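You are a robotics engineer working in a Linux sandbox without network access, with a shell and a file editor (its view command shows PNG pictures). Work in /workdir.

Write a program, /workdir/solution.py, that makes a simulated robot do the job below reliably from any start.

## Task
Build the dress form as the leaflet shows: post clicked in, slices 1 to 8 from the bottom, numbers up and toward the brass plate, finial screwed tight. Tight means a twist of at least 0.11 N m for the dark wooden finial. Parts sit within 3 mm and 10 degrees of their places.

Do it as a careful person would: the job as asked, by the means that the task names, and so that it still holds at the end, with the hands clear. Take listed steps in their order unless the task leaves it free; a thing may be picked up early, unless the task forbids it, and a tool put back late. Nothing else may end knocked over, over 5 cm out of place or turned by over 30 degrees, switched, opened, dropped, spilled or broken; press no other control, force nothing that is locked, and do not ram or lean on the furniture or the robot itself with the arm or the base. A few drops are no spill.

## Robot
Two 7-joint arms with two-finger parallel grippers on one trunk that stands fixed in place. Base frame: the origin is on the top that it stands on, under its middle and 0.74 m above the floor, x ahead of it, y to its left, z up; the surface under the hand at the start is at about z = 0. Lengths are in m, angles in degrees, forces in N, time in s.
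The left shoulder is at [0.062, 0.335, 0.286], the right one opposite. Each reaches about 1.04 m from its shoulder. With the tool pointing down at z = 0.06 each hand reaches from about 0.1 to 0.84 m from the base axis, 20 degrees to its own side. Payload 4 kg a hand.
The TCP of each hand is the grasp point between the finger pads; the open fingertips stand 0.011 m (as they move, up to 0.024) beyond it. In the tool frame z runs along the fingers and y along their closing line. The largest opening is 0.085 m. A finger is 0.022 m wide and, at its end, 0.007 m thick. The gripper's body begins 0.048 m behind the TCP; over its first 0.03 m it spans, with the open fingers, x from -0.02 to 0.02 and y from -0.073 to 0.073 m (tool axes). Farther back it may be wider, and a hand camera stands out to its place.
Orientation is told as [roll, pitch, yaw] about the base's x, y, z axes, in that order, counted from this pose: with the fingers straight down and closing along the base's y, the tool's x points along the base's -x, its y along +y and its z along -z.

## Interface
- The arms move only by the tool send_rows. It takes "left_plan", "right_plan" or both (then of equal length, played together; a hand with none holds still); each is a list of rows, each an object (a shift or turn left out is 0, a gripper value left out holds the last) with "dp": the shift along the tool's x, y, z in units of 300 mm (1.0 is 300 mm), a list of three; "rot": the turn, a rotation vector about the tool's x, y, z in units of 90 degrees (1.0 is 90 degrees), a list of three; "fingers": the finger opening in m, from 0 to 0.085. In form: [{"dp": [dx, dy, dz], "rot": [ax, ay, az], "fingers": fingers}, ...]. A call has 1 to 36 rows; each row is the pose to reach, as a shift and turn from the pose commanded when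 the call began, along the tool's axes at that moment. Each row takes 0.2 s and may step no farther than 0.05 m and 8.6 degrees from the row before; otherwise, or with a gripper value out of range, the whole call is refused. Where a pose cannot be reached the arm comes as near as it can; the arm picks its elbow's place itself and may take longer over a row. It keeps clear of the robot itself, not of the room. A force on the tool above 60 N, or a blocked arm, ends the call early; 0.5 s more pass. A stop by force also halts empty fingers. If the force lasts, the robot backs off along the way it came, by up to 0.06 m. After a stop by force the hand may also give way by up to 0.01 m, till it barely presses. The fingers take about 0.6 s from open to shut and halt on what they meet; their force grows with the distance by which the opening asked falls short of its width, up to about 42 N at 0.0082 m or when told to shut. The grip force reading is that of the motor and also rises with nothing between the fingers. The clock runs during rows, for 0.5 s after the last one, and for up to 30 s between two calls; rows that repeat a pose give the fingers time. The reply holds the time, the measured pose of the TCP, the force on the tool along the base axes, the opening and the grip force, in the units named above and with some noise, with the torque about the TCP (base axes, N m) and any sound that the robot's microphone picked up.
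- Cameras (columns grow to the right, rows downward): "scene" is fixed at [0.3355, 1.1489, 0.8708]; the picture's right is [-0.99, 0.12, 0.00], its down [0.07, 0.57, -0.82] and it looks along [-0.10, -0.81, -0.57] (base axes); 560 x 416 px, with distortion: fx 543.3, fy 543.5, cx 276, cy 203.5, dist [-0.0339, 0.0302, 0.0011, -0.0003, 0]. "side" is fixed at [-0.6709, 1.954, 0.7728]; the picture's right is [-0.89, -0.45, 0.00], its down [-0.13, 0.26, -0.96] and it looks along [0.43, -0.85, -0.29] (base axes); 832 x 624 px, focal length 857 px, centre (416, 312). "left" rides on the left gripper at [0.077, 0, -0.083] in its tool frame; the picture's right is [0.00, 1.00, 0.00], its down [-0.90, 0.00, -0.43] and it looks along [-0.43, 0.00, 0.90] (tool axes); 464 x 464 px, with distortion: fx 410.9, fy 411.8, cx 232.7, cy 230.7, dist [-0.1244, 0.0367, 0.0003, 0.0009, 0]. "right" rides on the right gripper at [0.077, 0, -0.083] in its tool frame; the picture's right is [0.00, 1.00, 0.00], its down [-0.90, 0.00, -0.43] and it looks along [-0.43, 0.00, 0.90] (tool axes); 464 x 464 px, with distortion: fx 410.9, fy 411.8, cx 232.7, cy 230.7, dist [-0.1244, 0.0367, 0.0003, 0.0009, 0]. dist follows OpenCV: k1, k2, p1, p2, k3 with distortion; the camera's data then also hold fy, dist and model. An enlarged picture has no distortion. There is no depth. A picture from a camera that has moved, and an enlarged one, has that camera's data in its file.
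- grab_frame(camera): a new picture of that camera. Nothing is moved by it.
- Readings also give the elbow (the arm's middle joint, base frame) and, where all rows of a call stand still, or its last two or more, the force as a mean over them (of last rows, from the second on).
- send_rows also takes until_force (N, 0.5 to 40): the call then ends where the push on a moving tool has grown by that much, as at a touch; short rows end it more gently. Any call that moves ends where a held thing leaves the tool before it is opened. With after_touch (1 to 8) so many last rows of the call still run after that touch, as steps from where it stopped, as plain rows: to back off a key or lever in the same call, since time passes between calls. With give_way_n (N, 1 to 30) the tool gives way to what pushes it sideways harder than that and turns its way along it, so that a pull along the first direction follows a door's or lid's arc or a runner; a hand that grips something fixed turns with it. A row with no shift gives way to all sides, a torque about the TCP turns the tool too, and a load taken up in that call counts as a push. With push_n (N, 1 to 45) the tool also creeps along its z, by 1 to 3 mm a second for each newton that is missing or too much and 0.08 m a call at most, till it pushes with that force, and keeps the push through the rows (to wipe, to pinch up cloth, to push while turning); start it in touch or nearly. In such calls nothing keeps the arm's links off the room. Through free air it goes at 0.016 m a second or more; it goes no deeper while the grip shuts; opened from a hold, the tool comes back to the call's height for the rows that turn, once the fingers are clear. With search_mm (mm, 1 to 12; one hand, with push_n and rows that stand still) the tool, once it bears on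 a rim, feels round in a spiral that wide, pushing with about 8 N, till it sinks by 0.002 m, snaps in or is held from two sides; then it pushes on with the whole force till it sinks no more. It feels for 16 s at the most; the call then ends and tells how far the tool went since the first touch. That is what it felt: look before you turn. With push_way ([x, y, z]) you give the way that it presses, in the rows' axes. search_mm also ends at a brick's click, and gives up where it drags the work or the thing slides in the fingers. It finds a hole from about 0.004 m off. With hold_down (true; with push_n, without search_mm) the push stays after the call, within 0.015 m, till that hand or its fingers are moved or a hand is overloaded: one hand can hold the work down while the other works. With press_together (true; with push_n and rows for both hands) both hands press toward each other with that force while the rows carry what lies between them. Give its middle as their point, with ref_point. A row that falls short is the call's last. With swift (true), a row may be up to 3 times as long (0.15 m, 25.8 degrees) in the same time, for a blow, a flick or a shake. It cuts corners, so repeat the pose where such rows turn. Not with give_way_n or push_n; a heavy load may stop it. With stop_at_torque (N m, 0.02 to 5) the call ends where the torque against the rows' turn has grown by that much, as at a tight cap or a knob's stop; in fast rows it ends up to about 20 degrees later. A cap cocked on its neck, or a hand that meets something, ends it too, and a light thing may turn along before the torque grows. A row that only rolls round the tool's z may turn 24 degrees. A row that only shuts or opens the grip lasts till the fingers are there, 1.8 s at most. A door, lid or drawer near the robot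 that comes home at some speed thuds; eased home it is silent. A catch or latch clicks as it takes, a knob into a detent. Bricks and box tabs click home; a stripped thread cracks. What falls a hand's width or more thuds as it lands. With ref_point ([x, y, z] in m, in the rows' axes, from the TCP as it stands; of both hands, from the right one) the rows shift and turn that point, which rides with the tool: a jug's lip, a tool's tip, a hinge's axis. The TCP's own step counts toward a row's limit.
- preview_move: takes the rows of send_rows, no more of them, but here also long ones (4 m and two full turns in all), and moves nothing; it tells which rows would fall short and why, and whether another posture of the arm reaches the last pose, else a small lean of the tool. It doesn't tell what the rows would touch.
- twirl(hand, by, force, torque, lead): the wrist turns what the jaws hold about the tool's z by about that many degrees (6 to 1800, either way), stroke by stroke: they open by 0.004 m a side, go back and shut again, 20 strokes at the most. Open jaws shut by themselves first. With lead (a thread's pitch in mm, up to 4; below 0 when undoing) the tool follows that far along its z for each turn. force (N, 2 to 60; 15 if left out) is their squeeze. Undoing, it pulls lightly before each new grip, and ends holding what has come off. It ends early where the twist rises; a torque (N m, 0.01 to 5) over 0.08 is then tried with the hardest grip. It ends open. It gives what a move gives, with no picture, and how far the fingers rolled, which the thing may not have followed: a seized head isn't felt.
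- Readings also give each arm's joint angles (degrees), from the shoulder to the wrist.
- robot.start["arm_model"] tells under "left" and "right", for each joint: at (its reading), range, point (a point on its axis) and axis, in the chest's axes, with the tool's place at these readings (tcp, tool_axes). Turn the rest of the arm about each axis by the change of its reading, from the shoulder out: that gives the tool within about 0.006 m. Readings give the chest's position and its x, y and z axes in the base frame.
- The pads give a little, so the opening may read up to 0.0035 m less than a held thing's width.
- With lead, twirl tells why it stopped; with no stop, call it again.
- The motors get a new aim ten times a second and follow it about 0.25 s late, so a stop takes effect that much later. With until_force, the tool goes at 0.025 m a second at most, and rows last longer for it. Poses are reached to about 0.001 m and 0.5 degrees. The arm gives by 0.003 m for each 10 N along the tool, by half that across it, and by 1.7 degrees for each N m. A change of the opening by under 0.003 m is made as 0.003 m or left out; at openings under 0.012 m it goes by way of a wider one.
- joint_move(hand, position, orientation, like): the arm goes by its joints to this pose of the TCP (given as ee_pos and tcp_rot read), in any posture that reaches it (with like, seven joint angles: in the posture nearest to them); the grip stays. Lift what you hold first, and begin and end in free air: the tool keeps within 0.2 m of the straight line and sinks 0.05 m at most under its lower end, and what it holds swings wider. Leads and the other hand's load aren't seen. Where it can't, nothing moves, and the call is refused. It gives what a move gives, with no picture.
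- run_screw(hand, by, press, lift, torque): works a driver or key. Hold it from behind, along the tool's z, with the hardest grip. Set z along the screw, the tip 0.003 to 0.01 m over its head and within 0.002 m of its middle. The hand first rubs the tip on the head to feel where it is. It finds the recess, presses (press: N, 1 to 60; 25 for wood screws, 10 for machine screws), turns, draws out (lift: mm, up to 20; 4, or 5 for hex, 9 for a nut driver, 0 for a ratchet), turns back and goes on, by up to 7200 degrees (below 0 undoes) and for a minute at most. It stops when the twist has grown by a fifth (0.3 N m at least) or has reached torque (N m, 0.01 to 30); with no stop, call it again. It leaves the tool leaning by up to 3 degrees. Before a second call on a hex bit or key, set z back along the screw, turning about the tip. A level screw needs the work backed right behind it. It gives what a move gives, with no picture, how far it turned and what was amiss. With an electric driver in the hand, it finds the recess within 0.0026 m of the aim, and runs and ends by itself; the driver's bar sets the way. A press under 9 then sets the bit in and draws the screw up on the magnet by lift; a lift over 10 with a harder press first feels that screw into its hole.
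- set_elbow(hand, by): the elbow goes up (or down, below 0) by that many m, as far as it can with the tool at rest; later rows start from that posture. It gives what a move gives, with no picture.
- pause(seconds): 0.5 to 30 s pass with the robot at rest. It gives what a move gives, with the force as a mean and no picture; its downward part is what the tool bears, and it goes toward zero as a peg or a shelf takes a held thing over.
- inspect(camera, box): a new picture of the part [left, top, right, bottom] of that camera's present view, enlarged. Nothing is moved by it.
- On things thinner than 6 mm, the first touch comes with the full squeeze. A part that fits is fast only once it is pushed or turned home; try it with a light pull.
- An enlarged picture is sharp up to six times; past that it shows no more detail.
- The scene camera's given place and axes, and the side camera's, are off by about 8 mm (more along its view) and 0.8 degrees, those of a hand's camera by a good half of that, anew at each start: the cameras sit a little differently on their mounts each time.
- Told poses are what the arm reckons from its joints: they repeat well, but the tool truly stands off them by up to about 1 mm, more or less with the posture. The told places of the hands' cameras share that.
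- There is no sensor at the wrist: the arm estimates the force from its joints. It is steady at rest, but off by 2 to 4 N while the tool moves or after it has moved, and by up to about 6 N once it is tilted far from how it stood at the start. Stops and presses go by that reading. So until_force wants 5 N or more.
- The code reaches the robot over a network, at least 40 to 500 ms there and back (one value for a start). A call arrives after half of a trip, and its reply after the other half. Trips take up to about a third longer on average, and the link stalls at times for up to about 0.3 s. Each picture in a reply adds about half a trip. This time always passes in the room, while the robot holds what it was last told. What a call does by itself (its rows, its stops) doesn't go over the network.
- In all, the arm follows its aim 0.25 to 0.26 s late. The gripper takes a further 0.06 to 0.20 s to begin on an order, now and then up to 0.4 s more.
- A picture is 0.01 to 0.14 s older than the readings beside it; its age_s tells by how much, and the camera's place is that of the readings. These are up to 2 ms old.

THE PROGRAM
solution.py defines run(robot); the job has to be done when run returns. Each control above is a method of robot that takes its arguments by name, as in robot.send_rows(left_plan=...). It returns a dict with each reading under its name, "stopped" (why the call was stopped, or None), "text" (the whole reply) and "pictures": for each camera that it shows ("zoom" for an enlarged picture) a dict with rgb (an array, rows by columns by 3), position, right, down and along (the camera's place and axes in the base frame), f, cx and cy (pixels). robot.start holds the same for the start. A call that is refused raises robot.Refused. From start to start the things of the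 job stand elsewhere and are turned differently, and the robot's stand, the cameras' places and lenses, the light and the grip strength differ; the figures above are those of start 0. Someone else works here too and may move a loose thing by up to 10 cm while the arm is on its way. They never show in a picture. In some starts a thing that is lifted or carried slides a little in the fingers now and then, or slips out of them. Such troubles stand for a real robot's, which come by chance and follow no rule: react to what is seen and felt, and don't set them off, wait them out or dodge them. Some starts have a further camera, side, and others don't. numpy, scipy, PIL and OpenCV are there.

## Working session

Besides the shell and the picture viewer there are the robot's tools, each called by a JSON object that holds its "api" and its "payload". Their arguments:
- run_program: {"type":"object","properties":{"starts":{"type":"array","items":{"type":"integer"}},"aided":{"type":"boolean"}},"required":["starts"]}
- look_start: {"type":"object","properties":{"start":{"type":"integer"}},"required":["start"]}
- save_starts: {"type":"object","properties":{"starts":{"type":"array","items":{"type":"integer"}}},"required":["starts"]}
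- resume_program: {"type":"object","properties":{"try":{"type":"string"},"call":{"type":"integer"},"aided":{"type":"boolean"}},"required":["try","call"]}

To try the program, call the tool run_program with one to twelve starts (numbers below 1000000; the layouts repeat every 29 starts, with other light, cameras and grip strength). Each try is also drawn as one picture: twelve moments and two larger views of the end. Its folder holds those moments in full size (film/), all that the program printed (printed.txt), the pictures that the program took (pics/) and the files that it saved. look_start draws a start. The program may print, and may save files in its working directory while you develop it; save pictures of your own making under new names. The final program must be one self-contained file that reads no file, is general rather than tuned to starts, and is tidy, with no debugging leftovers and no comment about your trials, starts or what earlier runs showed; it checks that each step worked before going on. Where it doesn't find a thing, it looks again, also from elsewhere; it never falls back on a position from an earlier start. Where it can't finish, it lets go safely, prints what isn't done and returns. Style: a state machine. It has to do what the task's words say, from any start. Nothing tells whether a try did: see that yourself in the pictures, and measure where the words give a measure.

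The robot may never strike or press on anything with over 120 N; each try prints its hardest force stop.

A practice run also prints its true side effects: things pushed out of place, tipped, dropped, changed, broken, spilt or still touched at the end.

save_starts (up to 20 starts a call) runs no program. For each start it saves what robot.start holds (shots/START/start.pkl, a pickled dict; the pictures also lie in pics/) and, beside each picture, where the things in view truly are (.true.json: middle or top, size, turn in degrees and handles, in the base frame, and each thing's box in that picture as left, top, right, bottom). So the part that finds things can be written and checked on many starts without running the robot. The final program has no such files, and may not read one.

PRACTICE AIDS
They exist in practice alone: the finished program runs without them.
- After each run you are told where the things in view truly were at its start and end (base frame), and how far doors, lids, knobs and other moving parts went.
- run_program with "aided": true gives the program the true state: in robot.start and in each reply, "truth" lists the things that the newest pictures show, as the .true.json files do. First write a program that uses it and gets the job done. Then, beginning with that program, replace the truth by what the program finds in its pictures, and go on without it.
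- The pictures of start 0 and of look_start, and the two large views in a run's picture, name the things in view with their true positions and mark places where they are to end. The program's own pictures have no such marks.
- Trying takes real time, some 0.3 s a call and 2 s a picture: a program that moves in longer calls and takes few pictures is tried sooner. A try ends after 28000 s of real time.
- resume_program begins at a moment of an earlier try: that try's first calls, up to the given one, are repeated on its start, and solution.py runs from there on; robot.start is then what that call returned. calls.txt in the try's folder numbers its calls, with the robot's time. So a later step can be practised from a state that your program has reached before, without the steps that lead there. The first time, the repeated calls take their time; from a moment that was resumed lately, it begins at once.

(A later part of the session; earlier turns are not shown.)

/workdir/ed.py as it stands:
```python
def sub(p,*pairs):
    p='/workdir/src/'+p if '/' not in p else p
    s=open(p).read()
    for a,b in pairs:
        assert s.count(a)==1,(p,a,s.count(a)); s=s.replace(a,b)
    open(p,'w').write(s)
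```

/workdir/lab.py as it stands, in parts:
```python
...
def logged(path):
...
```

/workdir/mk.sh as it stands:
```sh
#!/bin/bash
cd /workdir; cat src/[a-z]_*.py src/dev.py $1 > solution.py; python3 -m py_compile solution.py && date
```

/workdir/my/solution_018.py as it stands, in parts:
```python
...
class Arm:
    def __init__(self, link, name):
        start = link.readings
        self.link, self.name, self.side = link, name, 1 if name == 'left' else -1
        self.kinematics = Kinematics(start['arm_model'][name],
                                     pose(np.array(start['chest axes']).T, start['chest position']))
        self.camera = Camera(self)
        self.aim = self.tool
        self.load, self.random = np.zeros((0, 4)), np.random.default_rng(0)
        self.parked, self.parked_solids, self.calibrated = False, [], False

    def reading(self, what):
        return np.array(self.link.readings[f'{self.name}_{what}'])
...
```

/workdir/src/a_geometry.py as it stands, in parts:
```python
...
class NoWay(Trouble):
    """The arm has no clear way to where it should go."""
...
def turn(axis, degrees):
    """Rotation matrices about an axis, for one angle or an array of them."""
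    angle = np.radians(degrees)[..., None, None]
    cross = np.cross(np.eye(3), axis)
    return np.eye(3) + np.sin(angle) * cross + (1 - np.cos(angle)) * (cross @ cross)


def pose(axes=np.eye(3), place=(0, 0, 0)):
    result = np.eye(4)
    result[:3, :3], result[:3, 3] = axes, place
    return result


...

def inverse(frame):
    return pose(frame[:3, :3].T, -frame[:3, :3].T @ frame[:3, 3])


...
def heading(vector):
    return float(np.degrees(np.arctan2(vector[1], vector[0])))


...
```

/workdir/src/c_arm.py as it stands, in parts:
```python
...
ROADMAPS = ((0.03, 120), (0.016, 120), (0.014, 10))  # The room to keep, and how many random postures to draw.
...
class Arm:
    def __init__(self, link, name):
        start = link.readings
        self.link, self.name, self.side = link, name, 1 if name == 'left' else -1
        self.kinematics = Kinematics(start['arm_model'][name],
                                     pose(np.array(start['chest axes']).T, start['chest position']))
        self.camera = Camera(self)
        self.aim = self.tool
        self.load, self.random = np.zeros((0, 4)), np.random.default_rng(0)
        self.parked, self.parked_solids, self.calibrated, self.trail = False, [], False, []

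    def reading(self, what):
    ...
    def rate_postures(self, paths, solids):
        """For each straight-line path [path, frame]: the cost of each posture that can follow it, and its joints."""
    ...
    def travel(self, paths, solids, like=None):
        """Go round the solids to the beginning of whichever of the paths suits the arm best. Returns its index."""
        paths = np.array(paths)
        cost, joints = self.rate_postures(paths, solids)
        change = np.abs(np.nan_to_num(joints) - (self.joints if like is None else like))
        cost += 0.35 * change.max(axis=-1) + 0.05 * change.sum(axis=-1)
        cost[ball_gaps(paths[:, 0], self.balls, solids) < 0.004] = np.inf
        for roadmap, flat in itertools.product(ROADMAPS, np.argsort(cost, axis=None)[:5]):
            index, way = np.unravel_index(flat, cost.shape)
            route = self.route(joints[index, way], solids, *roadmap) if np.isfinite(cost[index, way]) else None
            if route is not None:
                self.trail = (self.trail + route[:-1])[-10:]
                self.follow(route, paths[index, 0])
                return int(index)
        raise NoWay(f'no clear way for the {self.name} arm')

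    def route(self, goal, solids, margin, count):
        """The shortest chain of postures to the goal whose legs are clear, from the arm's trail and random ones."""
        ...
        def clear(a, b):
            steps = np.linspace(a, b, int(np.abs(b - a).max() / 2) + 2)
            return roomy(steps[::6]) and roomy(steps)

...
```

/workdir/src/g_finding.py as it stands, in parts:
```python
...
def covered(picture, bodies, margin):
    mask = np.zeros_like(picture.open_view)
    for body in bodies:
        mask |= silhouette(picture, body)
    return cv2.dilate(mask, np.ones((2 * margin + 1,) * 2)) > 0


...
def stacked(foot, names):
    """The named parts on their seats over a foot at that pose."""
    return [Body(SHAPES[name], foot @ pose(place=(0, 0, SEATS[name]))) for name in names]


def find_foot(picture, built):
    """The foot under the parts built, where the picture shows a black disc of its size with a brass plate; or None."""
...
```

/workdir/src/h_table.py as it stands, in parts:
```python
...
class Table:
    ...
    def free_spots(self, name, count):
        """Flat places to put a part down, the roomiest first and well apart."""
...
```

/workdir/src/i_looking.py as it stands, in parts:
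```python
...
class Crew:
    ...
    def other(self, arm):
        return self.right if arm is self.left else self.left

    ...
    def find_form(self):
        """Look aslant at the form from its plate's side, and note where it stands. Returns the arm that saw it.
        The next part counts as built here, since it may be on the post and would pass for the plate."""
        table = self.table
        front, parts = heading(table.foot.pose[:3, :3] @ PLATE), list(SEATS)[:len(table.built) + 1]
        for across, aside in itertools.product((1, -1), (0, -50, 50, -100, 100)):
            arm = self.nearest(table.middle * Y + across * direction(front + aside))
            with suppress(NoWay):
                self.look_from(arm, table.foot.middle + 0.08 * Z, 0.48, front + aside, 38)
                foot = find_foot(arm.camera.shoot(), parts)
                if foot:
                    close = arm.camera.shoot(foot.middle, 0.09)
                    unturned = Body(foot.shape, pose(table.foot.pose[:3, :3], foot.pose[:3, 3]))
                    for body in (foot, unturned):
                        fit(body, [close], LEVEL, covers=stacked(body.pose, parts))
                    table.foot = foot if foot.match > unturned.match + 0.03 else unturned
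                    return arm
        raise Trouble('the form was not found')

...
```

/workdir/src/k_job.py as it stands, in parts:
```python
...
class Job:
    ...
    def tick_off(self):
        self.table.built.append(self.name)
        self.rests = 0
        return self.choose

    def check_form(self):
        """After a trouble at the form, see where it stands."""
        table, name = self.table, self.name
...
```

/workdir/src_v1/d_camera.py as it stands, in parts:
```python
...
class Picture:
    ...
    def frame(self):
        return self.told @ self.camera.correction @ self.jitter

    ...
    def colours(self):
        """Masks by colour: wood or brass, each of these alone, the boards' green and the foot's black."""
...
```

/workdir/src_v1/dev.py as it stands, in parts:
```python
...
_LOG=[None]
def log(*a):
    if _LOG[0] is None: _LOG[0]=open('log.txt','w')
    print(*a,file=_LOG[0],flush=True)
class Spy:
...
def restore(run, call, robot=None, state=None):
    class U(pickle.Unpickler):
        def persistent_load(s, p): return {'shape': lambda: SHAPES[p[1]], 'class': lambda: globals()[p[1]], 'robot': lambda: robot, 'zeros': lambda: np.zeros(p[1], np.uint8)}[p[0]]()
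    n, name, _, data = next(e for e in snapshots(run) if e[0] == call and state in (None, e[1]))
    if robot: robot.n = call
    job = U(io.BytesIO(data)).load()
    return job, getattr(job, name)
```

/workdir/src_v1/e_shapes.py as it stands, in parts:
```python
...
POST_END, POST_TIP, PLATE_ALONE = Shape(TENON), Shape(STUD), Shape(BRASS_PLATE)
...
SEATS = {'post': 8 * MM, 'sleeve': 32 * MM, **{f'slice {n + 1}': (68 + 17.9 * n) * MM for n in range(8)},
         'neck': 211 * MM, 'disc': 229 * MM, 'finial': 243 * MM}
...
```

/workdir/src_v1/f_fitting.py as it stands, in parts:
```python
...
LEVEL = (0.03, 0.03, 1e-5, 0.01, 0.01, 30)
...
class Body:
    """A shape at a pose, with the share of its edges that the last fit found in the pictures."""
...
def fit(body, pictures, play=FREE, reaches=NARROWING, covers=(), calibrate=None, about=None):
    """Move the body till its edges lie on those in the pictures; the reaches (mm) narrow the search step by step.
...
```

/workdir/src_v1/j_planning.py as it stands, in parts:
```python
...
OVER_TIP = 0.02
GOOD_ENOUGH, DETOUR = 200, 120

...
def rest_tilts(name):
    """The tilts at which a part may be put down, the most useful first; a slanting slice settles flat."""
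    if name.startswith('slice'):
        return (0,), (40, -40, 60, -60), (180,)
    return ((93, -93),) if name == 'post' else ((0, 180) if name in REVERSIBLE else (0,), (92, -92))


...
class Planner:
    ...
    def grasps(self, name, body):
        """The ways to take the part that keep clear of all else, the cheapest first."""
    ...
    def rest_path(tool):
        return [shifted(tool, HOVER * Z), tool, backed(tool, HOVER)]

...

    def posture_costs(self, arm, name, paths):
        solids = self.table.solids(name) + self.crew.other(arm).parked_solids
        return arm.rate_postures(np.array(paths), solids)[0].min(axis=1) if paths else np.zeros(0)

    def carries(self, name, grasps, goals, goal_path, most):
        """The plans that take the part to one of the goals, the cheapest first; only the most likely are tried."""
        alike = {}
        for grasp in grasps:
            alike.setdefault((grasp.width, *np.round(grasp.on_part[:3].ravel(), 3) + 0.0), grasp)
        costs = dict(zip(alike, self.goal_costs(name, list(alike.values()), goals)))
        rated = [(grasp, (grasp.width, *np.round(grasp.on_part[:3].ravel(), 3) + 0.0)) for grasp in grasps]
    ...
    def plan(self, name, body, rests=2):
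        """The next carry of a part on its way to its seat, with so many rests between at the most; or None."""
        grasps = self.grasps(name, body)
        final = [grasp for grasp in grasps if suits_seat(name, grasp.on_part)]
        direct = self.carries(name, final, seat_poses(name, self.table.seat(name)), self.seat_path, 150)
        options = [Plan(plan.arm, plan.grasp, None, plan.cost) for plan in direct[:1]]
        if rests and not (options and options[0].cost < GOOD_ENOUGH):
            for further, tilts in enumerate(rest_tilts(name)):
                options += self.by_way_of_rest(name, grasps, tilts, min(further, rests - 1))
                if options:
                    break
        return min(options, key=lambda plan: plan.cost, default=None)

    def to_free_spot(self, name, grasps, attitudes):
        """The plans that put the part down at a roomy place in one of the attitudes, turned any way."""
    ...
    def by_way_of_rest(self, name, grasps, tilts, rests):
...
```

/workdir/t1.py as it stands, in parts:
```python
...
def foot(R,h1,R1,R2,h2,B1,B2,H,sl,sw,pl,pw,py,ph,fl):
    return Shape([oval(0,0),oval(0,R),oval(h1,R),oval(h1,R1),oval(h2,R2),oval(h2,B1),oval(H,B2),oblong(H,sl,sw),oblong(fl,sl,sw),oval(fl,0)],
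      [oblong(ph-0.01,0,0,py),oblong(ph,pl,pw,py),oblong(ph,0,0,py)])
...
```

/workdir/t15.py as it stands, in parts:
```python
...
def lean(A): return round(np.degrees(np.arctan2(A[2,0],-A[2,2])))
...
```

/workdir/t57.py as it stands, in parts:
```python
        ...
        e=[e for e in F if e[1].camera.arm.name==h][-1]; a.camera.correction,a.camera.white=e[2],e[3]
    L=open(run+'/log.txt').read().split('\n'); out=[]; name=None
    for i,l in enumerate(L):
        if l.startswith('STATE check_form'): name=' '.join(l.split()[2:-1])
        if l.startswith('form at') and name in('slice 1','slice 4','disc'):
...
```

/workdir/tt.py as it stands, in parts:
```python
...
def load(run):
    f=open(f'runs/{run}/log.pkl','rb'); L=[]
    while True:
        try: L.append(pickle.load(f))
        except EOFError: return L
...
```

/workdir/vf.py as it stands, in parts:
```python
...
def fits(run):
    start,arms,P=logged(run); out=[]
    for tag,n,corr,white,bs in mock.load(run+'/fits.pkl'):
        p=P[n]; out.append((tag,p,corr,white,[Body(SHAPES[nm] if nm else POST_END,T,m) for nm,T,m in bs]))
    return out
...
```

```bash
cd /workdir && sed -n 90,154p src/a_geometry.py; sed -n '/^def find_foot/,/^def find_post_top/p' src/g_finding.py | head -90; cat > t61.py <<'EOF'
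from lab import *
import glob as G
for run in sorted(G.glob('runs/03[4-8]_start*')):
    try: F=mock.load(run+'/fits.pkl')
    except Exception: continue
    worst={}
    for tag,n,corr,white,bs in F:
        for nm,T,m in bs:
            worst[tag]=max(worst.get(tag,0),np.abs(T[:3,:3]@T[:3,:3].T-np.eye(3)).max())
    print(run,{k:f'{v:.0e}' for k,v in worst.items()})
EOF
python t61.py
```

```text
def direction(degrees):
    return turn(Z, degrees) @ X


def meeting_point(eyes, rays, near):
    """The point nearest to all the rays; where they leave it open, the one near the given point."""
    across = [np.eye(3) - np.outer(ray, ray) for ray in rays] + [0.02 * np.eye(3)]
    return np.linalg.solve(sum(across), sum(a @ eye for a, eye in zip(across, [*eyes, near])))


def axes_along(z, x_hint=X):
    """Axes with the given z, and x as near to the hint as it can be."""
    z = unit(np.asarray(z, float))
    if abs(z @ unit(x_hint)) > 0.999:
        x_hint = np.roll(x_hint, 1)
    y = unit(np.cross(z, x_hint))
    return np.column_stack([np.cross(y, z), y, z])


def hand_axes(azimuth, lean):
    """Tool axes with the wrist leaning toward the azimuth; a positive lean brings the camera over the fingers."""
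    return turn(Z, azimuth) @ turn(Y, lean) @ TOOL_DOWN


def between(start, end, share):
    """The pose at that share of the straight way between two poses."""
    swing = rotation_vector(start[:3, :3].T @ end[:3, :3])
    place = start[:3, 3] + share * (end[:3, 3] - start[:3, 3])
    return pose(start[:3, :3] @ from_rotation_vector(share * swing), place)


@dataclass
class Solid:
    """A box about the origin of its frame; rounding its upright edges makes it a cylinder or an oval."""
    frame: np.ndarray
    half: tuple
    rounding: float = 0.0


def distances(points, solids):
    """The distance of each point from the nearest of the solids, negative inside; at most FAR."""
    flat = points.reshape(-1, 3)
    nearest = np.full(len(flat), FAR)
    for solid in solids:
        out = np.abs(flat @ solid.frame[:3, :3] - solid.frame[:3, 3] @ solid.frame[:3, :3]) - solid.half
        close = np.flatnonzero((out[:, 0] < nearest) & (out[:, 1] < nearest) & (out[:, 2] < nearest))
        a, b, up = out[close, 0] + solid.rounding, out[close, 1] + solid.rounding, out[close, 2]
        side = np.hypot(np.maximum(a, 0), np.maximum(b, 0)) + np.minimum(np.maximum(a, b), 0) - solid.rounding
        gap = np.hypot(np.maximum(side, 0), np.maximum(up, 0)) + np.minimum(np.maximum(side, up), 0)
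        nearest[close] = np.minimum(nearest[close], gap)
    return nearest.reshape(points.shape[:-1])


def rod(start, end, radius):
    start, end = np.asarray(start, float), np.asarray(end, float)
    length = np.linalg.norm(end - start)
    return Solid(pose(axes_along(end - start), (start + end) / 2), (radius, radius, length / 2), radius)


def barrier(point, normal):
    """Everything behind a plane."""
    normal = np.asarray(normal, float)
    return Solid(pose(axes_along(normal), np.asarray(point) - 2 * normal), (4, 4, 2))

def find_foot(picture, built):
    """The foot under the parts built, where the picture shows a black disc of its size with a brass plate; or None."""
    cell, rim = 2 * MM, SHAPES['foot'].half[0]
    grid = np.stack(np.meshgrid(np.arange(0.05, 0.56, cell), np.arange(-0.6, 0.6, cell), [0.006]), axis=3)[:, :, 0]
    black = sample(np.float32(picture.colours['black']), picture.project(grid)[0])
    out = cell * np.hypot(*np.mgrid[-35:36, -35:36]) - rim
    inner, outer = np.abs(out + 5 * MM) < 3 * MM, np.abs(out - 6 * MM) < 3 * MM
    scores = cv2.filter2D(black, -1, inner / inner.sum() - outer / outer.sum(), borderType=cv2.BORDER_CONSTANT)
    spot = grid.reshape(-1, 3)[scores.argmax()] * (1, 1, 0)
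    covers = [part for yaw in (0, 60, 120) for part in stacked(pose(turn(Z, yaw), spot), built)]
    table = picture.level(PLATE[2])
    away = np.linalg.norm(table[..., :2] - spot[:2], axis=2)
    plate = picture.colours['warm'] & (away > 0.03) & (away < 0.05) & ~covered(picture, covers, 2)
    if scores.max() < 0.35 or plate.sum() < 20:
        return None
    foot = Body(SHAPES['foot'], pose(turn(Z, heading(np.median(table[plate], axis=0) - spot) - heading(PLATE)), spot))
    fit(foot, [picture], (0.03, 0.03, 0.01, 1, 1, 30), covers=stacked(foot.pose, built))
    return resting(foot.shape, turn(Z, heading(foot.pose[:3, 0])), foot.middle, 0) if foot.match > 0.5 else None


def find_post_top(picture, foot, built, held):
runs/036_start175 {'look': '5e-12', 'hand': '1e-08', 'top': '2e-14', 'seated': '4e-14'}
runs/036_start188 {'look': '3e-12', 'hand': '1e-08', 'rest': '5e-15', 'top': '4e-14', 'seated': '1e-13'}
runs/036_start190 {'look': '6e-12', 'hand': '1e-08', 'rest': '3e-12', 'top': '4e-14', 'seated': '1e-13'}
runs/037_start186 {'look': '1e-05', 'hand': '8e-09', 'top': '4e-14', 'rest': '6e-08', 'seated': '1e-13'}
runs/037_start187 {'look': '2e-11', 'hand': '1e-08', 'top': '7e-14', 'seated': '2e-13', 'rest': '1e-14'}
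runs/037_start188 {'look': '6e-12', 'hand': '1e-08', 'rest': '6e-15', 'top': '4e-14', 'seated': '1e-13'}
runs/037_start190 {'look': '1e-11', 'hand': '9e-09', 'top': '6e-14', 'seated': '2e-13', 'rest': '9e-13'}
runs/038_start186 {'look': '2e-11', 'hand': '8e-07', 'top': '3e-02', 'seated': '9e-02', 'rest': '6e-12'}
runs/038_start187 {'look': '1e-11', 'hand': '1e-08', 'top': '2e-02', 'seated': '4e-02', 'rest': '4e-14'}
runs/038_start188 {'look': '4e-12', 'hand': '3e-08', 'rest': '1e-14', 'top': '1e-01', 'seated': '6e-01'}
runs/038_start190 {'look': '6e-12', 'hand': '2e-08', 'top': '3e-02', 'seated': '9e-02', 'rest': '1e-12'}
```

```bash
cd /workdir && python - <<'EOF'
from ed import sub
sub('a_geometry.py',("""def inverse(frame):
    return pose(frame[:3, :3].T, -frame[:3, :3].T @ frame[:3, 3])
""","""def inverse(frame):
    return np.linalg.inv(frame)
"""))
EOF
sed -n '/^def covered/,/^def /p' src/g_finding.py; cat > t62.py <<'EOF'
from lab import *
from vf import fits
names=list(SEATS)
def share(p,b,parts):
    plate=covered(p,[Body(PLATE_ALONE,b.pose)],0)&~covered(p,stacked(b.pose,parts),1)
    return (p.colours['warm']&plate).sum()/(plate.sum()+50)
for st,yaw in ((187,180),(188,-92),(190,145)):
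    run=f'runs/038_start{st}'; F=fits(run); start,arms,P=logged(run)
    for h,a in arms.items():
        e=[e for e in F if e[1].camera.arm.name==h][-1]; a.camera.correction,a.camera.white=e[2],e[3]
    L=open(run+'/log.txt').read().split('\n'); out=[]; name=None
    for i,l in enumerate(L):
        if l.startswith('STATE check_form'): name=' '.join(l.split()[2:-1])
        if l.startswith('form at') and name in('sleeve','slice 1','slice 4','slice 7','disc'):
            n=int(L[i-2].split()[-1]); parts=names[:names.index(name)+1]
            f=find_foot(P[n],parts); ms=[]
            for y in (heading(f.pose[:3,0]),yaw,yaw+7,yaw+15,yaw+25,yaw+40,yaw+90,yaw+180):
                b=Body(f.shape,pose(turn(Z,y),f.pose[:3,3])); fit(b,[P[n+1]],LEVEL,covers=stacked(b.pose,parts)); ms.append(f'{heading(b.pose[:3,0]):.0f}/{b.match:.2f}/{share(P[n+1],b,parts):.2f}')
            print(st,name,' '.join(ms))
EOF
python t62.py
```

```text
def covered(picture, bodies, margin):
    mask = np.zeros_like(picture.open_view)
    for body in bodies:
        mask |= silhouette(picture, body)
    return cv2.dilate(mask, np.ones((2 * margin + 1,) * 2)) > 0


def sphere_axes(count):
187 sleeve -180/0.73/0.98 -180/0.73/0.98 -180/0.73/0.98 -173/0.66/0.83 -158/0.65/0.55 -142/0.65/0.26 -87/0.64/0.00 -2/0.66/0.00
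187 slice 1 180/0.78/0.98 180/0.78/0.98 180/0.77/0.98 -174/0.71/0.87 -158/0.67/0.54 -143/0.66/0.28 -87/0.69/0.00 0/0.77/0.00
187 slice 4 180/0.77/0.98 180/0.77/0.98 180/0.77/0.98 -170/0.69/0.78 -159/0.67/0.57 -142/0.66/0.26 -88/0.69/0.00 0/0.76/0.00
187 slice 7 180/0.77/0.98 180/0.77/0.98 180/0.76/0.98 -172/0.69/0.81 -159/0.67/0.56 -143/0.65/0.28 -87/0.68/0.00 -1/0.75/0.00
187 disc 180/0.77/0.98 180/0.77/0.98 180/0.76/0.98 -171/0.70/0.80 -159/0.67/0.57 -143/0.65/0.28 -88/0.69/0.00 -1/0.76/0.00
188 sleeve -92/0.68/0.97 -92/0.68/0.97 -92/0.68/0.97 -83/0.63/0.79 -70/0.62/0.53 -49/0.62/0.15 -1/0.62/0.00 87/0.64/0.00
188 slice 1 -92/0.73/0.97 -92/0.73/0.97 -92/0.73/0.97 -83/0.67/0.79 -67/0.64/0.49 -48/0.64/0.13 -2/0.67/0.00 87/0.73/0.00
188 slice 4 -93/0.73/0.97 -93/0.73/0.97 -93/0.73/0.97 -83/0.66/0.77 -69/0.65/0.51 -49/0.64/0.14 -1/0.67/0.00 87/0.72/0.00
188 slice 7 -93/0.73/0.98 -93/0.73/0.97 -93/0.73/0.97 -80/0.66/0.72 -67/0.64/0.49 -51/0.62/0.20 -3/0.67/0.00 87/0.72/0.00
188 disc -93/0.72/0.97 -93/0.72/0.97 -93/0.72/0.97 -81/0.65/0.73 -69/0.64/0.51 -49/0.62/0.15 -2/0.67/0.00 86/0.72/0.00
188 disc -93/0.74/0.97 -93/0.74/0.97 -93/0.73/0.97 -83/0.67/0.77 -68/0.65/0.49 -49/0.63/0.16 0/0.67/0.00 87/0.72/0.00
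190 sleeve 145/0.68/0.98 145/0.68/0.98 145/0.68/0.98 154/0.61/0.78 168/0.60/0.51 -179/0.61/0.30 -125/0.60/0.00 -35/0.66/0.00
190 slice 1 146/0.73/0.98 146/0.73/0.98 146/0.73/0.98 154/0.67/0.80 170/0.65/0.49 -178/0.64/0.29 -125/0.61/0.00 -35/0.72/0.00
190 slice 4 145/0.72/0.97 145/0.71/0.97 145/0.71/0.97 154/0.65/0.79 167/0.62/0.54 -178/0.61/0.27 -123/0.59/0.02 -35/0.71/0.00
190 slice 7 145/0.70/0.97 145/0.70/0.97 145/0.70/0.97 156/0.63/0.74 168/0.61/0.52 180/0.61/0.33 -123/0.58/0.02 -35/0.69/0.00
190 disc 145/0.70/0.97 145/0.70/0.97 145/0.69/0.97 153/0.64/0.80 167/0.61/0.53 -179/0.61/0.30 -124/0.58/0.01 -35/0.69/0.00
```

```bash
cd /workdir && python - <<'EOF'
from ed import sub
sub('g_finding.py',('''def find_post_top(picture, foot, built, held):''','''def plate_share(picture, foot, built):
    """How much of the place where a foot at that pose has its plate shows a warm colour."""
    place = covered(picture, [Body(PLATE_ALONE, foot)], 0) & ~covered(picture, stacked(foot, built), 1)
    return (picture.colours['warm'] & place).sum() / (place.sum() + 50)


def find_post_top(picture, foot, built, held):'''))
sub('i_looking.py',('''                    for body in (foot, unturned):
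                        fit(body, [close], LEVEL, covers=stacked(body.pose, parts))
                    table.foot = foot if foot.match > unturned.match + 0.03 else unturned
''','''                    fits = [fit(body, [close], LEVEL, covers=stacked(body.pose, parts)) for body in (unturned, foot)]
                    table.foot = max(fits, key=lambda body: body.match + plate_share(close, body.pose, parts))
'''))
EOF
grep -n -E "STATE|TROUBLE|PLAN" runs/036_start190/log.txt | sed -n '/226:/,/PLAN slice 2/p' | cut -c1-200; sed -n 234,262p runs/036_start190/log.txt | cut -c1-200
```

```text
226:STATE search slice 1 167
233:STATE choose slice 1 173
234:PLAN slice 1 left lean 5 cost 231 rest [0.501  0.3305 0.    ] [-0.3937  1.     19.9087] 0.074
235:STATE approach slice 1 173
238:TROUBLE slice 1 no clear way for the left arm
239:STATE recover slice 1 175
240:STATE choose slice 1 175
241:PLAN slice 1 left lean 10 cost 377 rest [0.501  0.3305 0.    ] [-0.7843  1.     20.6607] 0.074
242:STATE approach slice 1 175
244:TROUBLE slice 1 no clear way for the left arm
245:STATE recover slice 1 176
246:STATE choose slice 1 176
247:PLAN slice 1 left lean 5 cost 514 rest [0.501  0.3305 0.    ] [-0.3937  1.     19.9087] 0.074
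248:STATE approach slice 1 176
250:TROUBLE slice 1 no clear way for the left arm
251:STATE recover slice 1 177
252:STATE choose slice 1 177
253:PLAN slice 1 left lean -15 cost 632 rest [0.501  0.3305 0.    ] [-1.169   1.     21.2668] 0.074
254:STATE approach slice 1 177
261:STATE take slice 1 182
266:STATE put_down slice 1 186
280:STATE choose slice 1 196
281:PLAN slice 1 right lean -40 cost 25 rest None [-2.9033  1.     21.9892] 0.074
282:STATE approach slice 1 196
292:STATE take slice 1 204
299:STATE carry slice 1 209
306:STATE thread slice 1 213
313:STATE leave slice 1 218
318:STATE tick_off slice 1 221
319:STATE choose slice 1 221
320:PLAN slice 2 left lean -40 cost 64 rest None [ 2.9033  1.     26.9892] 0.074
PLAN slice 1 left lean 5 cost 231 rest [0.501  0.3305 0.    ] [-0.3937  1.     19.9087] 0.074
STATE approach slice 1 173
   174 send_ l 394.7 [0.34, 0.4001, 0.6603] [0.0, 54.8, 179.8] F [-1.5, -0.3, 1.6] w 0.0745 0.0 q [-68, -26, 0, 82, -49, 94, 51]  
   175 joint r 397.7 [0.3393, -0.5103, 0.66] [0.3, 54.9, -179.6] F [0.3, 0.7, 1.0] w 0.0742 0.2 q [-47, -15, 20, 77, -43, 90, 56] dq 2 
TROUBLE slice 1 no clear way for the left arm
STATE recover slice 1 175
STATE choose slice 1 175
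PLAN slice 1 left lean 10 cost 377 rest [0.501  0.3305 0.    ] [-0.7843  1.     20.6607] 0.074
STATE approach slice 1 175
   176 send_ l 404.5 [0.34, 0.4001, 0.6603] [0.0, 54.8, 179.8] F [-1.3, -0.3, 1.5] w 0.0745 0.1 q [-68, -26, 0, 82, -49, 94, 51]  
TROUBLE slice 1 no clear way for the left arm
STATE recover slice 1 176
STATE choose slice 1 176
PLAN slice 1 left lean 5 cost 514 rest [0.501  0.3305 0.    ] [-0.3937  1.     19.9087] 0.074
STATE approach slice 1 176
   177 send_ l 411.2 [0.34, 0.4001, 0.6603] [0.0, 54.8, 179.8] F [-1.2, -0.2, 1.6] w 0.0745 0.1 q [-68, -26, 0, 82, -49, 94, 51]  
TROUBLE slice 1 no clear way for the left arm
STATE recover slice 1 177
STATE choose slice 1 177
PLAN slice 1 left lean -15 cost 632 rest [0.501  0.3305 0.    ] [-1.169   1.     21.2668] 0.074
STATE approach slice 1 177
   178 send_ l 417.9 [0.34, 0.4001, 0.6603] [0.0, 54.8, 179.8] F [-1.3, -0.3, 1.5] w 0.0745 0.0 q [-68, -26, 0, 82, -49, 94, 51]  
   179 joint l 422.0 [0.5832, 0.14, 0.5025] [33.0, 7.6, -176.3] F [-2.2, -0.4, -0.5] w 0.0745 0.0 q [2, 25, -1, 47, -31, 94, -10] dq 1 
   180 joint l 424.5 [0.4957, -0.1733, 0.3172] [20.3, -11.8, 178.2] F [-0.7, 1.9, -0.6] w 0.0745 0.1 q [38, 51, 0, 29, -22, 95, -42] dq 1 
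   181 joint l 426.9 [0.1757, -0.3658, 0.0907] [0.1, -14.8, 177.4] F [0.2, 0.1, 0.5] w 0.0745 0.1 q [74, 77, 3, 9, -17, 97, -72] dq 3 
   182 inspect l [92, 67, 352, 326] pic 75
look 0.85 [ 0.2968 -0.1552  0.    ] [ 0.      0.     -0.0758] tilt 0
STATE take slice 1 182
   183 send_ l 428.4 [0.1724, -0.3647, 0.06] [0.0, -15.0, 177.4] F [0.0, 1.3, -0.7] w 0.0745 0.0 q [74, 77, 3, 16, -17, 91, -71]  
```

```bash
cd /workdir && python - <<'EOF'
from ed import sub
sub('c_arm.py',("""        self.parked, self.parked_solids, self.calibrated, self.trail = False, [], False, []
""","""        self.parked, self.parked_solids, self.calibrated = False, [], False
        self.trail, self.unreached = [], []
"""),("""        raise NoWay(f'no clear way for the {self.name} arm')
""","""        self.unreached.append(paths[cost.min(axis=1).argmin(), 0])
        raise NoWay(f'no clear way for the {self.name} arm')
"""))
sub('j_planning.py',("""    def posture_costs(self, arm, name, paths):
        solids = self.table.solids(name) + self.crew.other(arm).parked_solids
        return arm.rate_postures(np.array(paths), solids)[0].min(axis=1) if paths else np.zeros(0)
""","""    def posture_costs(self, arm, name, paths):
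        \"\"\"What it costs the arm to follow each path; more where its wrist comes near a place that it did not get to.\"\"\"
        if not paths:
            return np.zeros(0)
        paths, wrist = np.array(paths), (0, 0, -arm.kinematics.hand, 1)
        costs = arm.rate_postures(paths, self.table.solids(name) + self.crew.other(arm).parked_solids)[0].min(axis=1)
        for tool in arm.unreached:
            costs += 2000 * np.maximum(0.2 - np.linalg.norm((paths[:, 0] - tool) @ wrist, axis=1), 0)
        return costs
"""))
sub('k_job.py',("""        self.rests = 0
        return self.choose
""","""        self.rests = 0
        for arm in self.crew.arms:
            arm.unreached.clear()
        return self.choose
"""))
EOF
cat > t63.py <<'EOF'
import glob, sys, time
src=''.join(open(f).read() for f in sorted(glob.glob('src/[a-k]_*.py')))+open('src/dev.py').read()
exec(compile(src,'all','exec'))
_LOG[0]=sys.stdout
job,st=restore('038_start187',603,None,'put_down')
first=job.planner.rest_path(job.plan.rest@job.plan.grasp.on_part)[0]; here=job.arm.joints
job,st=restore('038_start187',610,None,'choose')
for a in job.crew.arms: a.unreached=[]
job.crew.right.unreached=[first]
print(job.crew.right.kinematics.hand)
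for k in range(4):
    t=time.time(); plan=job.planner.plan('finial',job.table.loose['finial']); arm=plan.arm
    path=np.array([job.planner.rest_path(plan.rest@plan.grasp.on_part)])
    print(arm.name,round(plan.cost),plan.rest[:3,3],path[0,0,:3,2],round(time.time()-t))
    solids=job.table.solids('finial')+job.crew.other(arm).parked_solids
    cost,joints=arm.rate_postures(path,solids); g=joints[0,cost[0].argmin()]
    r=next((r for rm in ROADMAPS for r in [arm.route(g,solids,*rm)] if r is not None),None)
    print('  goal',g.round(),'route',None if r is None else len(r))
    if r is not None: break
    arm.unreached.append(path[0,0]); job.planner.tried.append(('finial',plan.grasp.tool))
EOF
python t63.py
```

```text
0.30949999482703516
right 860 [0.28   0.1752 0.008 ] [ 0.9397 -0.     -0.342 ] 6
  goal [ -45.  -90. -102.   90.  -16.   44.  -87.] route None
right 1410 [0.28   0.1752 0.008 ] [ 0.9397 -0.     -0.342 ] 6
  goal [ -45.  -90. -102.   90.  -16.   44.  -87.] route None
right 1960 [0.28   0.1752 0.008 ] [ 0.9397 -0.     -0.342 ] 6
  goal [ -45.  -90. -102.   90.  -16.   44.  -87.] route None
right 2510 [0.28   0.1752 0.008 ] [ 0.9397 -0.     -0.342 ] 6
  goal [ -45.  -90. -102.   90.  -16.   44.  -87.] route None
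```

```bash
cd /workdir && cat > t64.py <<'EOF'
import glob, sys, time, collections
src=''.join(open(f).read() for f in sorted(glob.glob('src/[a-k]_*.py')))+open('src/dev.py').read()
exec(compile(src,'all','exec'))
_LOG[0]=sys.stdout
job,st=restore('038_start187',610,None,'choose')
for a in job.crew.arms: a.unreached=[]
P,T=job.planner,job.table; name='finial'; body=T.loose[name]
print('middle',T.middle,'foot',T.foot.pose[:3,3],'axis',body.pose[:3,2],body.middle,'holder',T.loose['holder'].middle)
print('boards',[(b.frame[:3,3],b.half) for b in T.boards], 'pegs',len(T.pegs))
print('spots',T.free_spots(name,8))
G=P.grasps(name,body); lean=lambda g: round(np.degrees(np.arctan2(g.on_part[2,0],-g.on_part[2,2])))
print(len(G),sorted(collections.Counter(lean(g) for g in G).items()))
print('first 900',sorted(collections.Counter(lean(g) for g in G[:900]).items()))
for tilts in rest_tilts(name):
    pl=P.to_free_spot(name,G,[turn(Y,t) for t in tilts])
    print(tilts,len(pl),collections.Counter((p.arm.name,tuple(p.rest[:2,3].round(1)),lean(p.grasp)) for p in pl).most_common(12))
    for rests in (0,1):
        print('  ',rests,[(o.arm.name,o.rest[:3,3].round(2),round(o.cost),lean(o.grasp)) for o in P.by_way_of_rest(name,G,tilts,rests)])
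EOF
python t64.py; grep "PLAN finial" runs/03[57]_start187/log.txt 2>/dev/null
```

```text
middle -0.024820941014508015 foot [ 0.2286 -0.0253 -0.    ] axis [ 0.9584 -0.1908 -0.2123] [ 0.4987 -0.3741  0.0157] holder [0.4517 0.2578 0.0158]
boards [(array([0.358, 0.196, 0.   ]), (np.float64(0.12870772182941437), np.float64(0.12885114550590515), 0.008)), (array([ 0.3588, -0.2538,  0.    ]), (np.float64(0.12861403822898865), np.float64(0.1286620795726776), 0.008))] pegs 2
spots [array([0.28  , 0.1752, 0.008 ]), array([ 0.28  , -0.2448,  0.008 ]), array([0.28  , 0.3552, 0.    ]), array([ 0.38  , -0.4248,  0.    ]), array([ 0.52  , -0.4048,  0.    ]), array([ 0.22  , -0.4248,  0.    ]), array([0.4   , 0.0152, 0.    ]), array([0.4   , 0.4352, 0.    ])]
773 [(-150, 19), (-145, 20), (-140, 18), (-135, 20), (-130, 19), (-125, 18), (-120, 20), (-115, 20), (-110, 20), (-105, 20), (-100, 20), (-95, 20), (-90, 20), (-85, 18), (-80, 18), (-75, 16), (-70, 16), (-65, 14), (-60, 12), (-55, 3), (55, 3), (60, 12), (65, 14), (70, 16), (75, 16), (80, 18), (85, 18), (90, 20), (95, 20), (100, 20), (105, 20), (110, 20), (115, 20), (120, 20), (125, 18), (130, 19), (135, 20), (140, 18), (145, 20), (150, 21), (155, 21), (160, 23), (165, 21), (170, 4)]
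first 900 [(-150, 19), (-145, 20), (-140, 18), (-135, 20), (-130, 19), (-125, 18), (-120, 20), (-115, 20), (-110, 20), (-105, 20), (-100, 20), (-95, 20), (-90, 20), (-85, 18), (-80, 18), (-75, 16), (-70, 16), (-65, 14), (-60, 12), (-55, 3), (55, 3), (60, 12), (65, 14), (70, 16), (75, 16), (80, 18), (85, 18), (90, 20), (95, 20), (100, 20), (105, 20), (110, 20), (115, 20), (120, 20), (125, 18), (130, 19), (135, 20), (140, 18), (145, 20), (150, 21), (155, 21), (160, 23), (165, 21), (170, 4)]
(0,) 1 [(('right', (np.float64(0.3), np.float64(0.2)), 70), 1)]
   0 [('right', array([0.28, 0.18, 0.01]), 460, 70)]
   1 [('right', array([0.28, 0.18, 0.01]), 460, 70)]
(92, -92) 593 [(('right', (np.float64(0.3), np.float64(0.2)), 115), 24), (('right', (np.float64(0.3), np.float64(0.2)), -115), 24), (('right', (np.float64(0.3), np.float64(0.2)), 110), 24), (('right', (np.float64(0.3), np.float64(0.2)), -110), 24), (('right', (np.float64(0.3), np.float64(0.2)), 100), 24), (('right', (np.float64(0.4), np.float64(-0.4)), 100), 24), (('right', (np.float64(0.4), np.float64(-0.4)), 110), 20), (('right', (np.float64(0.4), np.float64(-0.4)), -110), 20), (('right', (np.float64(0.4), np.float64(-0.4)), 115), 16), (('right', (np.float64(0.4), np.float64(-0.4)), -115), 16), (('right', (np.float64(0.3), np.float64(0.2)), -120), 11), (('right', (np.float64(0.3), np.float64(0.2)), 120), 11)]
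   0 [('left', array([ 0.39, -0.41,  0.01]), 176, 145), ('left', array([0.29, 0.17, 0.02]), 224, -140), ('left', array([0.3 , 0.18, 0.02]), 146, -140)]
   1 [('left', array([ 0.29, -0.24,  0.02]), 189, 145), ('left', array([ 0.29, -0.23,  0.02]), 216, 145), ('left', array([ 0.39, -0.41,  0.01]), 176, 145)]
PLAN finial right lean 70 cost 277 rest [0.28   0.1748 0.008 ] [21.2698  0.     28.1723] 0.044
PLAN finial right lean 0 cost 0 rest None [ 0.      0.     31.2993] 0.044
```

```bash
cd /workdir && grep -h "^PLAN" runs/0{2,3}*/log.txt | sed -E 's/.*cost ([0-9]+).*/\1/' | sort -n | awk '{a[NR]=$1} END{print NR, a[int(NR*.5)], a[int(NR*.9)], a[int(NR*.95)], a[int(NR*.98)], a[int(NR*.99)], a[NR]}'; python - <<'EOF'
from ed import sub
sub('j_planning.py',("""GOOD_ENOUGH, DETOUR = 200, 120""","""GOOD_ENOUGH, BEARABLE, DETOUR = 200, 500, 120"""),
("""                if options:
                    break
""","""                if any(option.cost < BEARABLE for option in options):
                    break
"""))
EOF
python t63.py
```

```text
343 52 159 242 429 609 1056
0.30949999482703516
left 176 [ 0.3885 -0.41    0.0147] [-0.3993 -0.6916 -0.6018] 43
  goal [ 50.  75.  -0.  37. -59.  61.  97.] route 2
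```

```bash
cd /workdir && cat > x_fin.py <<'EOF'

def run(robot):
    robot = Spy(robot)
    job, st = restore('038_start187', 593, robot, 'approach')
    job.crew.left.link.readings = robot.start
    foot = job.table.foot
    foot.pose = pose(turn(Z, heading(foot.pose[:3, 0])), foot.pose[:3, 3])
    for arm in job.crew.arms: arm.unreached = []
    job.run(st)
EOF
./mk.sh x_fin.py; sed -n 590,596p runs/038_start187/calls.txt | cut -c1-150; head -3 runs/038_start187/calls.txt | cut -c1-150
```

```text
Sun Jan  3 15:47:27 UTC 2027
590 1155.0 s joint_move
591 1155.1 s inspect
592 1158.5 s joint_move
593 1158.7 s inspect
594 1166.5 s send_rows
595 1169.1 s joint_move
596 1171.6 s joint_move
1 2.6 s joint_move
2 8.7 s joint_move
3 8.9 s inspect
```

{"api": "resume_program", "payload": {"try": "038_start187", "call": 592}}

```text
start 187: the program ran to its end; ended at 1550 s after 86 calls; force stops 0; side effects: none; picture: runs/039_start187/film.png
truly, at the start (base frame, m): dress form foot middle [0.229, -0.025, 0.014], turned -179.0 degrees; long dark sleeve middle [0.437, 0.211, 0.026], turned -141.0 degrees; dress form slice middle [0.271, -0.317, 0.017], turned -90.0 degrees; dress form slice middle [0.346, 0.313, 0.017], turned -168.0 degrees; dress form slice middle [0.24, 0.137, 0.017], turned -172.0 degrees; dress form slice middle [0.367, -0.201, 0.017], turned 117.0 degrees; dress form slice middle [0.221, 0.265, 0.016], turned -17.0 degrees; dress form slice middle [0.372, -0.331, 0.017], turned -118.0 degrees; dress form slice middle [0.372, 0.128, 0.017], turned -169.0 degrees; dress form slice middle [0.218, -0.204, 0.016], turned 27.0 degrees; short pale neck middle [0.471, -0.308, 0.017], turned -84.0 degrees; brass neck disc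 middle [0.495, -0.254, 0.01], turned 85.0 degrees; flat metal post middle [0.468, 0.322, 0.015], turned 166.0 degrees; dark wooden finial middle [0.499, -0.376, 0.015], turned -10.0 degrees; dress form leaflet middle [0.623, -0.03, 0.133], turned -90.0 degrees; finial board middle [0.358, -0.255, 0.009], turned -90.0 degrees
truly, at the end (base frame, m): dress form foot middle [0.228, -0.025, 0.014], turned -179.0 degrees; long dark sleeve middle [0.228, -0.025, 0.05], turned -3.0 degrees; dress form slice middle [0.228, -0.027, 0.077], turned -180.0 degrees; dress form slice middle [0.228, -0.027, 0.095], turned -180.0 degrees; dress form slice middle [0.228, -0.026, 0.113], turned 180.0 degrees; dress form slice middle [0.228, -0.024, 0.131], turned -180.0 degrees; dress form slice middle [0.229, -0.021, 0.149], turned 179.0 degrees; dress form slice middle [0.228, -0.021, 0.167], turned -180.0 degrees; dress form slice middle [0.228, -0.022, 0.185], turned -178.0 degrees; dress form slice middle [0.229, -0.025, 0.203], turned -179.0 degrees; short pale neck middle [0.229, -0.025, 0.221], turned -24.0 degrees; brass neck disc middle [0.228, -0.026, 0.234], turned -37.0 degrees; flat metal post middle [0.228, -0.025, 0.128], turned 1.0 degrees; dark wooden finial middle [0.228, -0.025, 0.255], turned 109.0 degrees
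finial: no clear way for the right arm
The dress form is built.
```

```bash
cd /workdir && grep -E "STATE|TROUBLE|PLAN|put down" runs/039_start187/log.txt | cut -c1-200
```

```text
STATE approach finial 593
STATE take finial 599
STATE put_down finial 603
TROUBLE finial no clear way for the right arm
STATE recover finial 603
STATE put_down finial 603
put down 0.75 [ 0.499  -0.3741  0.0148] 102.27066255569649
STATE choose finial 610
PLAN finial left lean 145 cost 176 rest [ 0.3885 -0.41    0.0147] [ 8.9218  0.     14.2799] 0.044
STATE approach finial 610
STATE take finial 618
STATE put_down finial 622
put down 0.74 [ 0.3787 -0.4256  0.0143] 91.81511725144738
STATE choose finial 631
PLAN finial right lean -50 cost 103 rest None [-16.4622   0.      27.8147] 0.044
STATE approach finial 631
STATE take finial 639
STATE carry finial 644
STATE thread finial 647
STATE leave finial 652
STATE tick_off finial 655
STATE choose finial 655
STATE screw_on finial 655
STATE tighten finial 668
STATE finish finial 677
```

View /workdir/runs/039_start187/film.png

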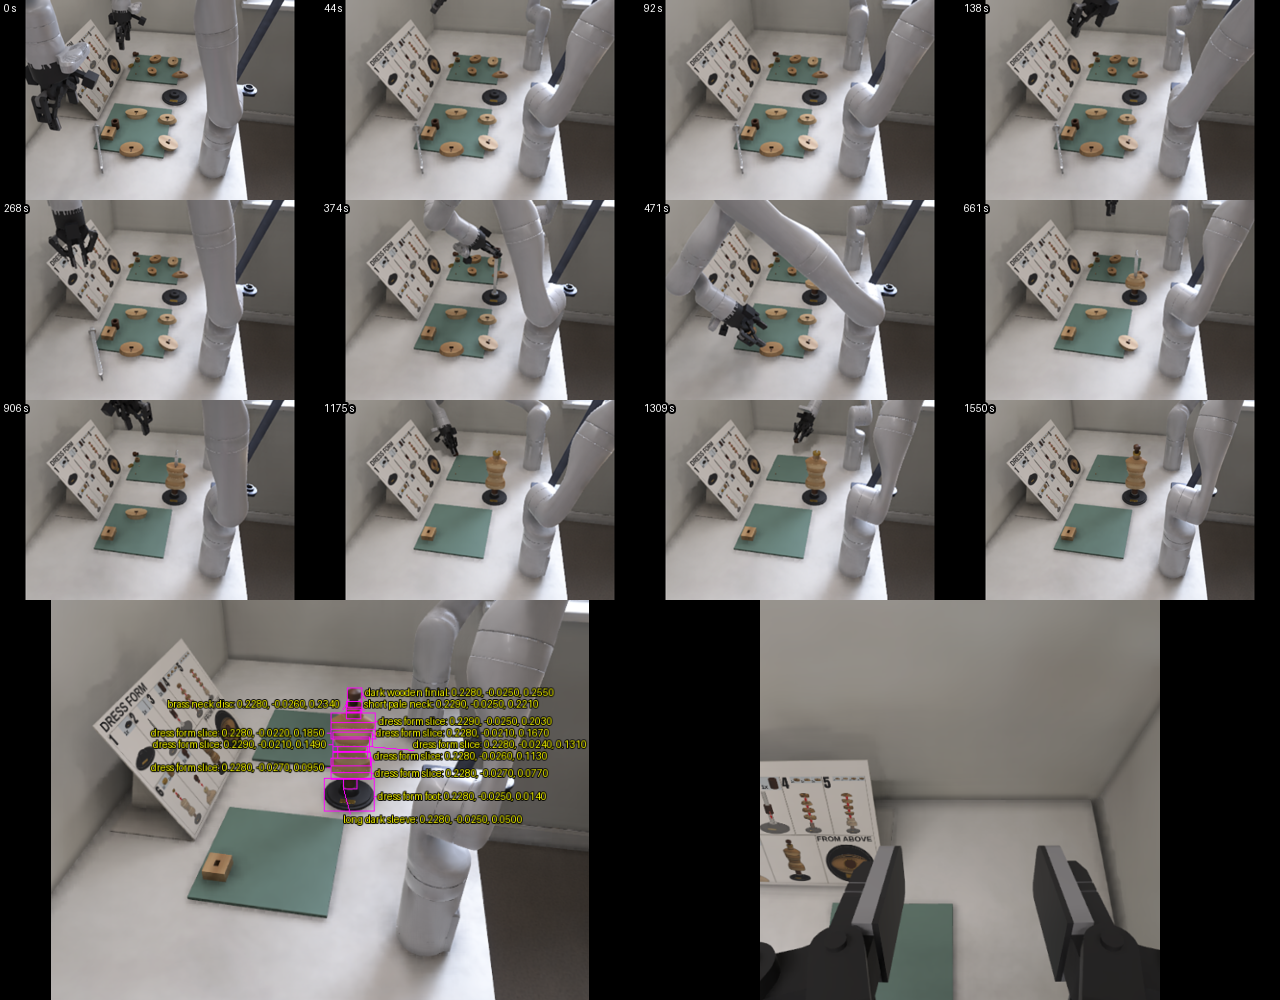

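```bash
cd /workdir && cat final.sh && ./final.sh && wc -l solution.py && awk 'length>120{print FILENAME": "FNR": "length}' solution.py; grep -n -E "DEV|log\(|Spy|snapshot|seen_as|open\(|pickle|TEST" solution.py; python -m pyflakes solution.py 2>&1 | head; grep -n "#" solution.py | grep -v -E "^\S*# -{20}|\.\.#|#\.\.|####" | cut -c1-170
```

```text
#!/bin/bash
cd /workdir; cat src/[a-z]_*.py | grep -v '# DEV$' > solution.py; python3 -m py_compile solution.py && date
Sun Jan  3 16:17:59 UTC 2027
2216 solution.py
558:        levels = np.log(picture.rgb[picture.open_view > 0] + 2)
605:        red, green, blue = np.moveaxis(np.log((self.rgb + 2) / self.camera.white), 2, 0)
968:        ink = -np.log(sample(picture.rgb, picture.project(cells)[0])[..., 0] + 10)
1091:    light = np.log(picture.rgb.mean(axis=2) + 12)
python3.13: No module named pyflakes
20:# Geometry. Lengths are in metres, angles in degrees, poses are 4 x 4 matrices in the base frame.
157:# The robot's shape and kinematics
290:# Moving an arm and taking its pictures
293:ROADMAPS = ((0.03, 120), (0.016, 120), (0.014, 10))  # The room to keep, and how many random postures to draw.
294:PRESSING_LEAD = 4  # Millimetres a turn; more than the thread's pitch, so that the hand bears down on the form.
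295:GIVE = (1, 1, 2)  # How the arm yields along the tool's axes; a push aimed that much aside comes out straight.
517:# Cameras and pictures
623:# The shapes of the parts. A part's frame has its origin in the middle of its underside, z up along the post and
624:# x along the slot; the brass plate and the numbers lie toward -y. The rings of a shape are given in millimetres.
730:# The leaflet's order, with the height of each part's underside over that of the foot. The finial's seat is the start
731:# of the thread, from which it is screwed down on the disc.
737:DIGITS = np.array([[[cell == '#' for cell in digit] for digit in line.split()] for line in """
755:# Fitting shapes to the edges in pictures
761:# How far a fit may shift a thing along the three axes, and turn it about them.
885:# Recognising the parts
1186:# What is known of the table
1332:# The two arms over the table, and how they look at it
1489:# Planning: how to take a part, and where to bring it
1498:# The stretches of each part's axis (mm) that the pads may bear on, each with what it costs to choose it.
1503:# What each degree of lean costs on the slices that taper so much that a pad's corner may squeeze them out.
1796:# The job, as a state machine: each state does one step, checks it, and returns the next state
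1804:PLAIN_POSTURE = (0, 20, 0, 90, 0, 70, 0)  # Near to these joint angles the shoulder keeps still while the wrist rolls.
1807:# Where to try for a hole (mm), along the camera's view, in which it judges less well, and across it.
1811:# How a held part may have slid (mm) and tipped (degrees) between the pads.
1904:    # The states
```

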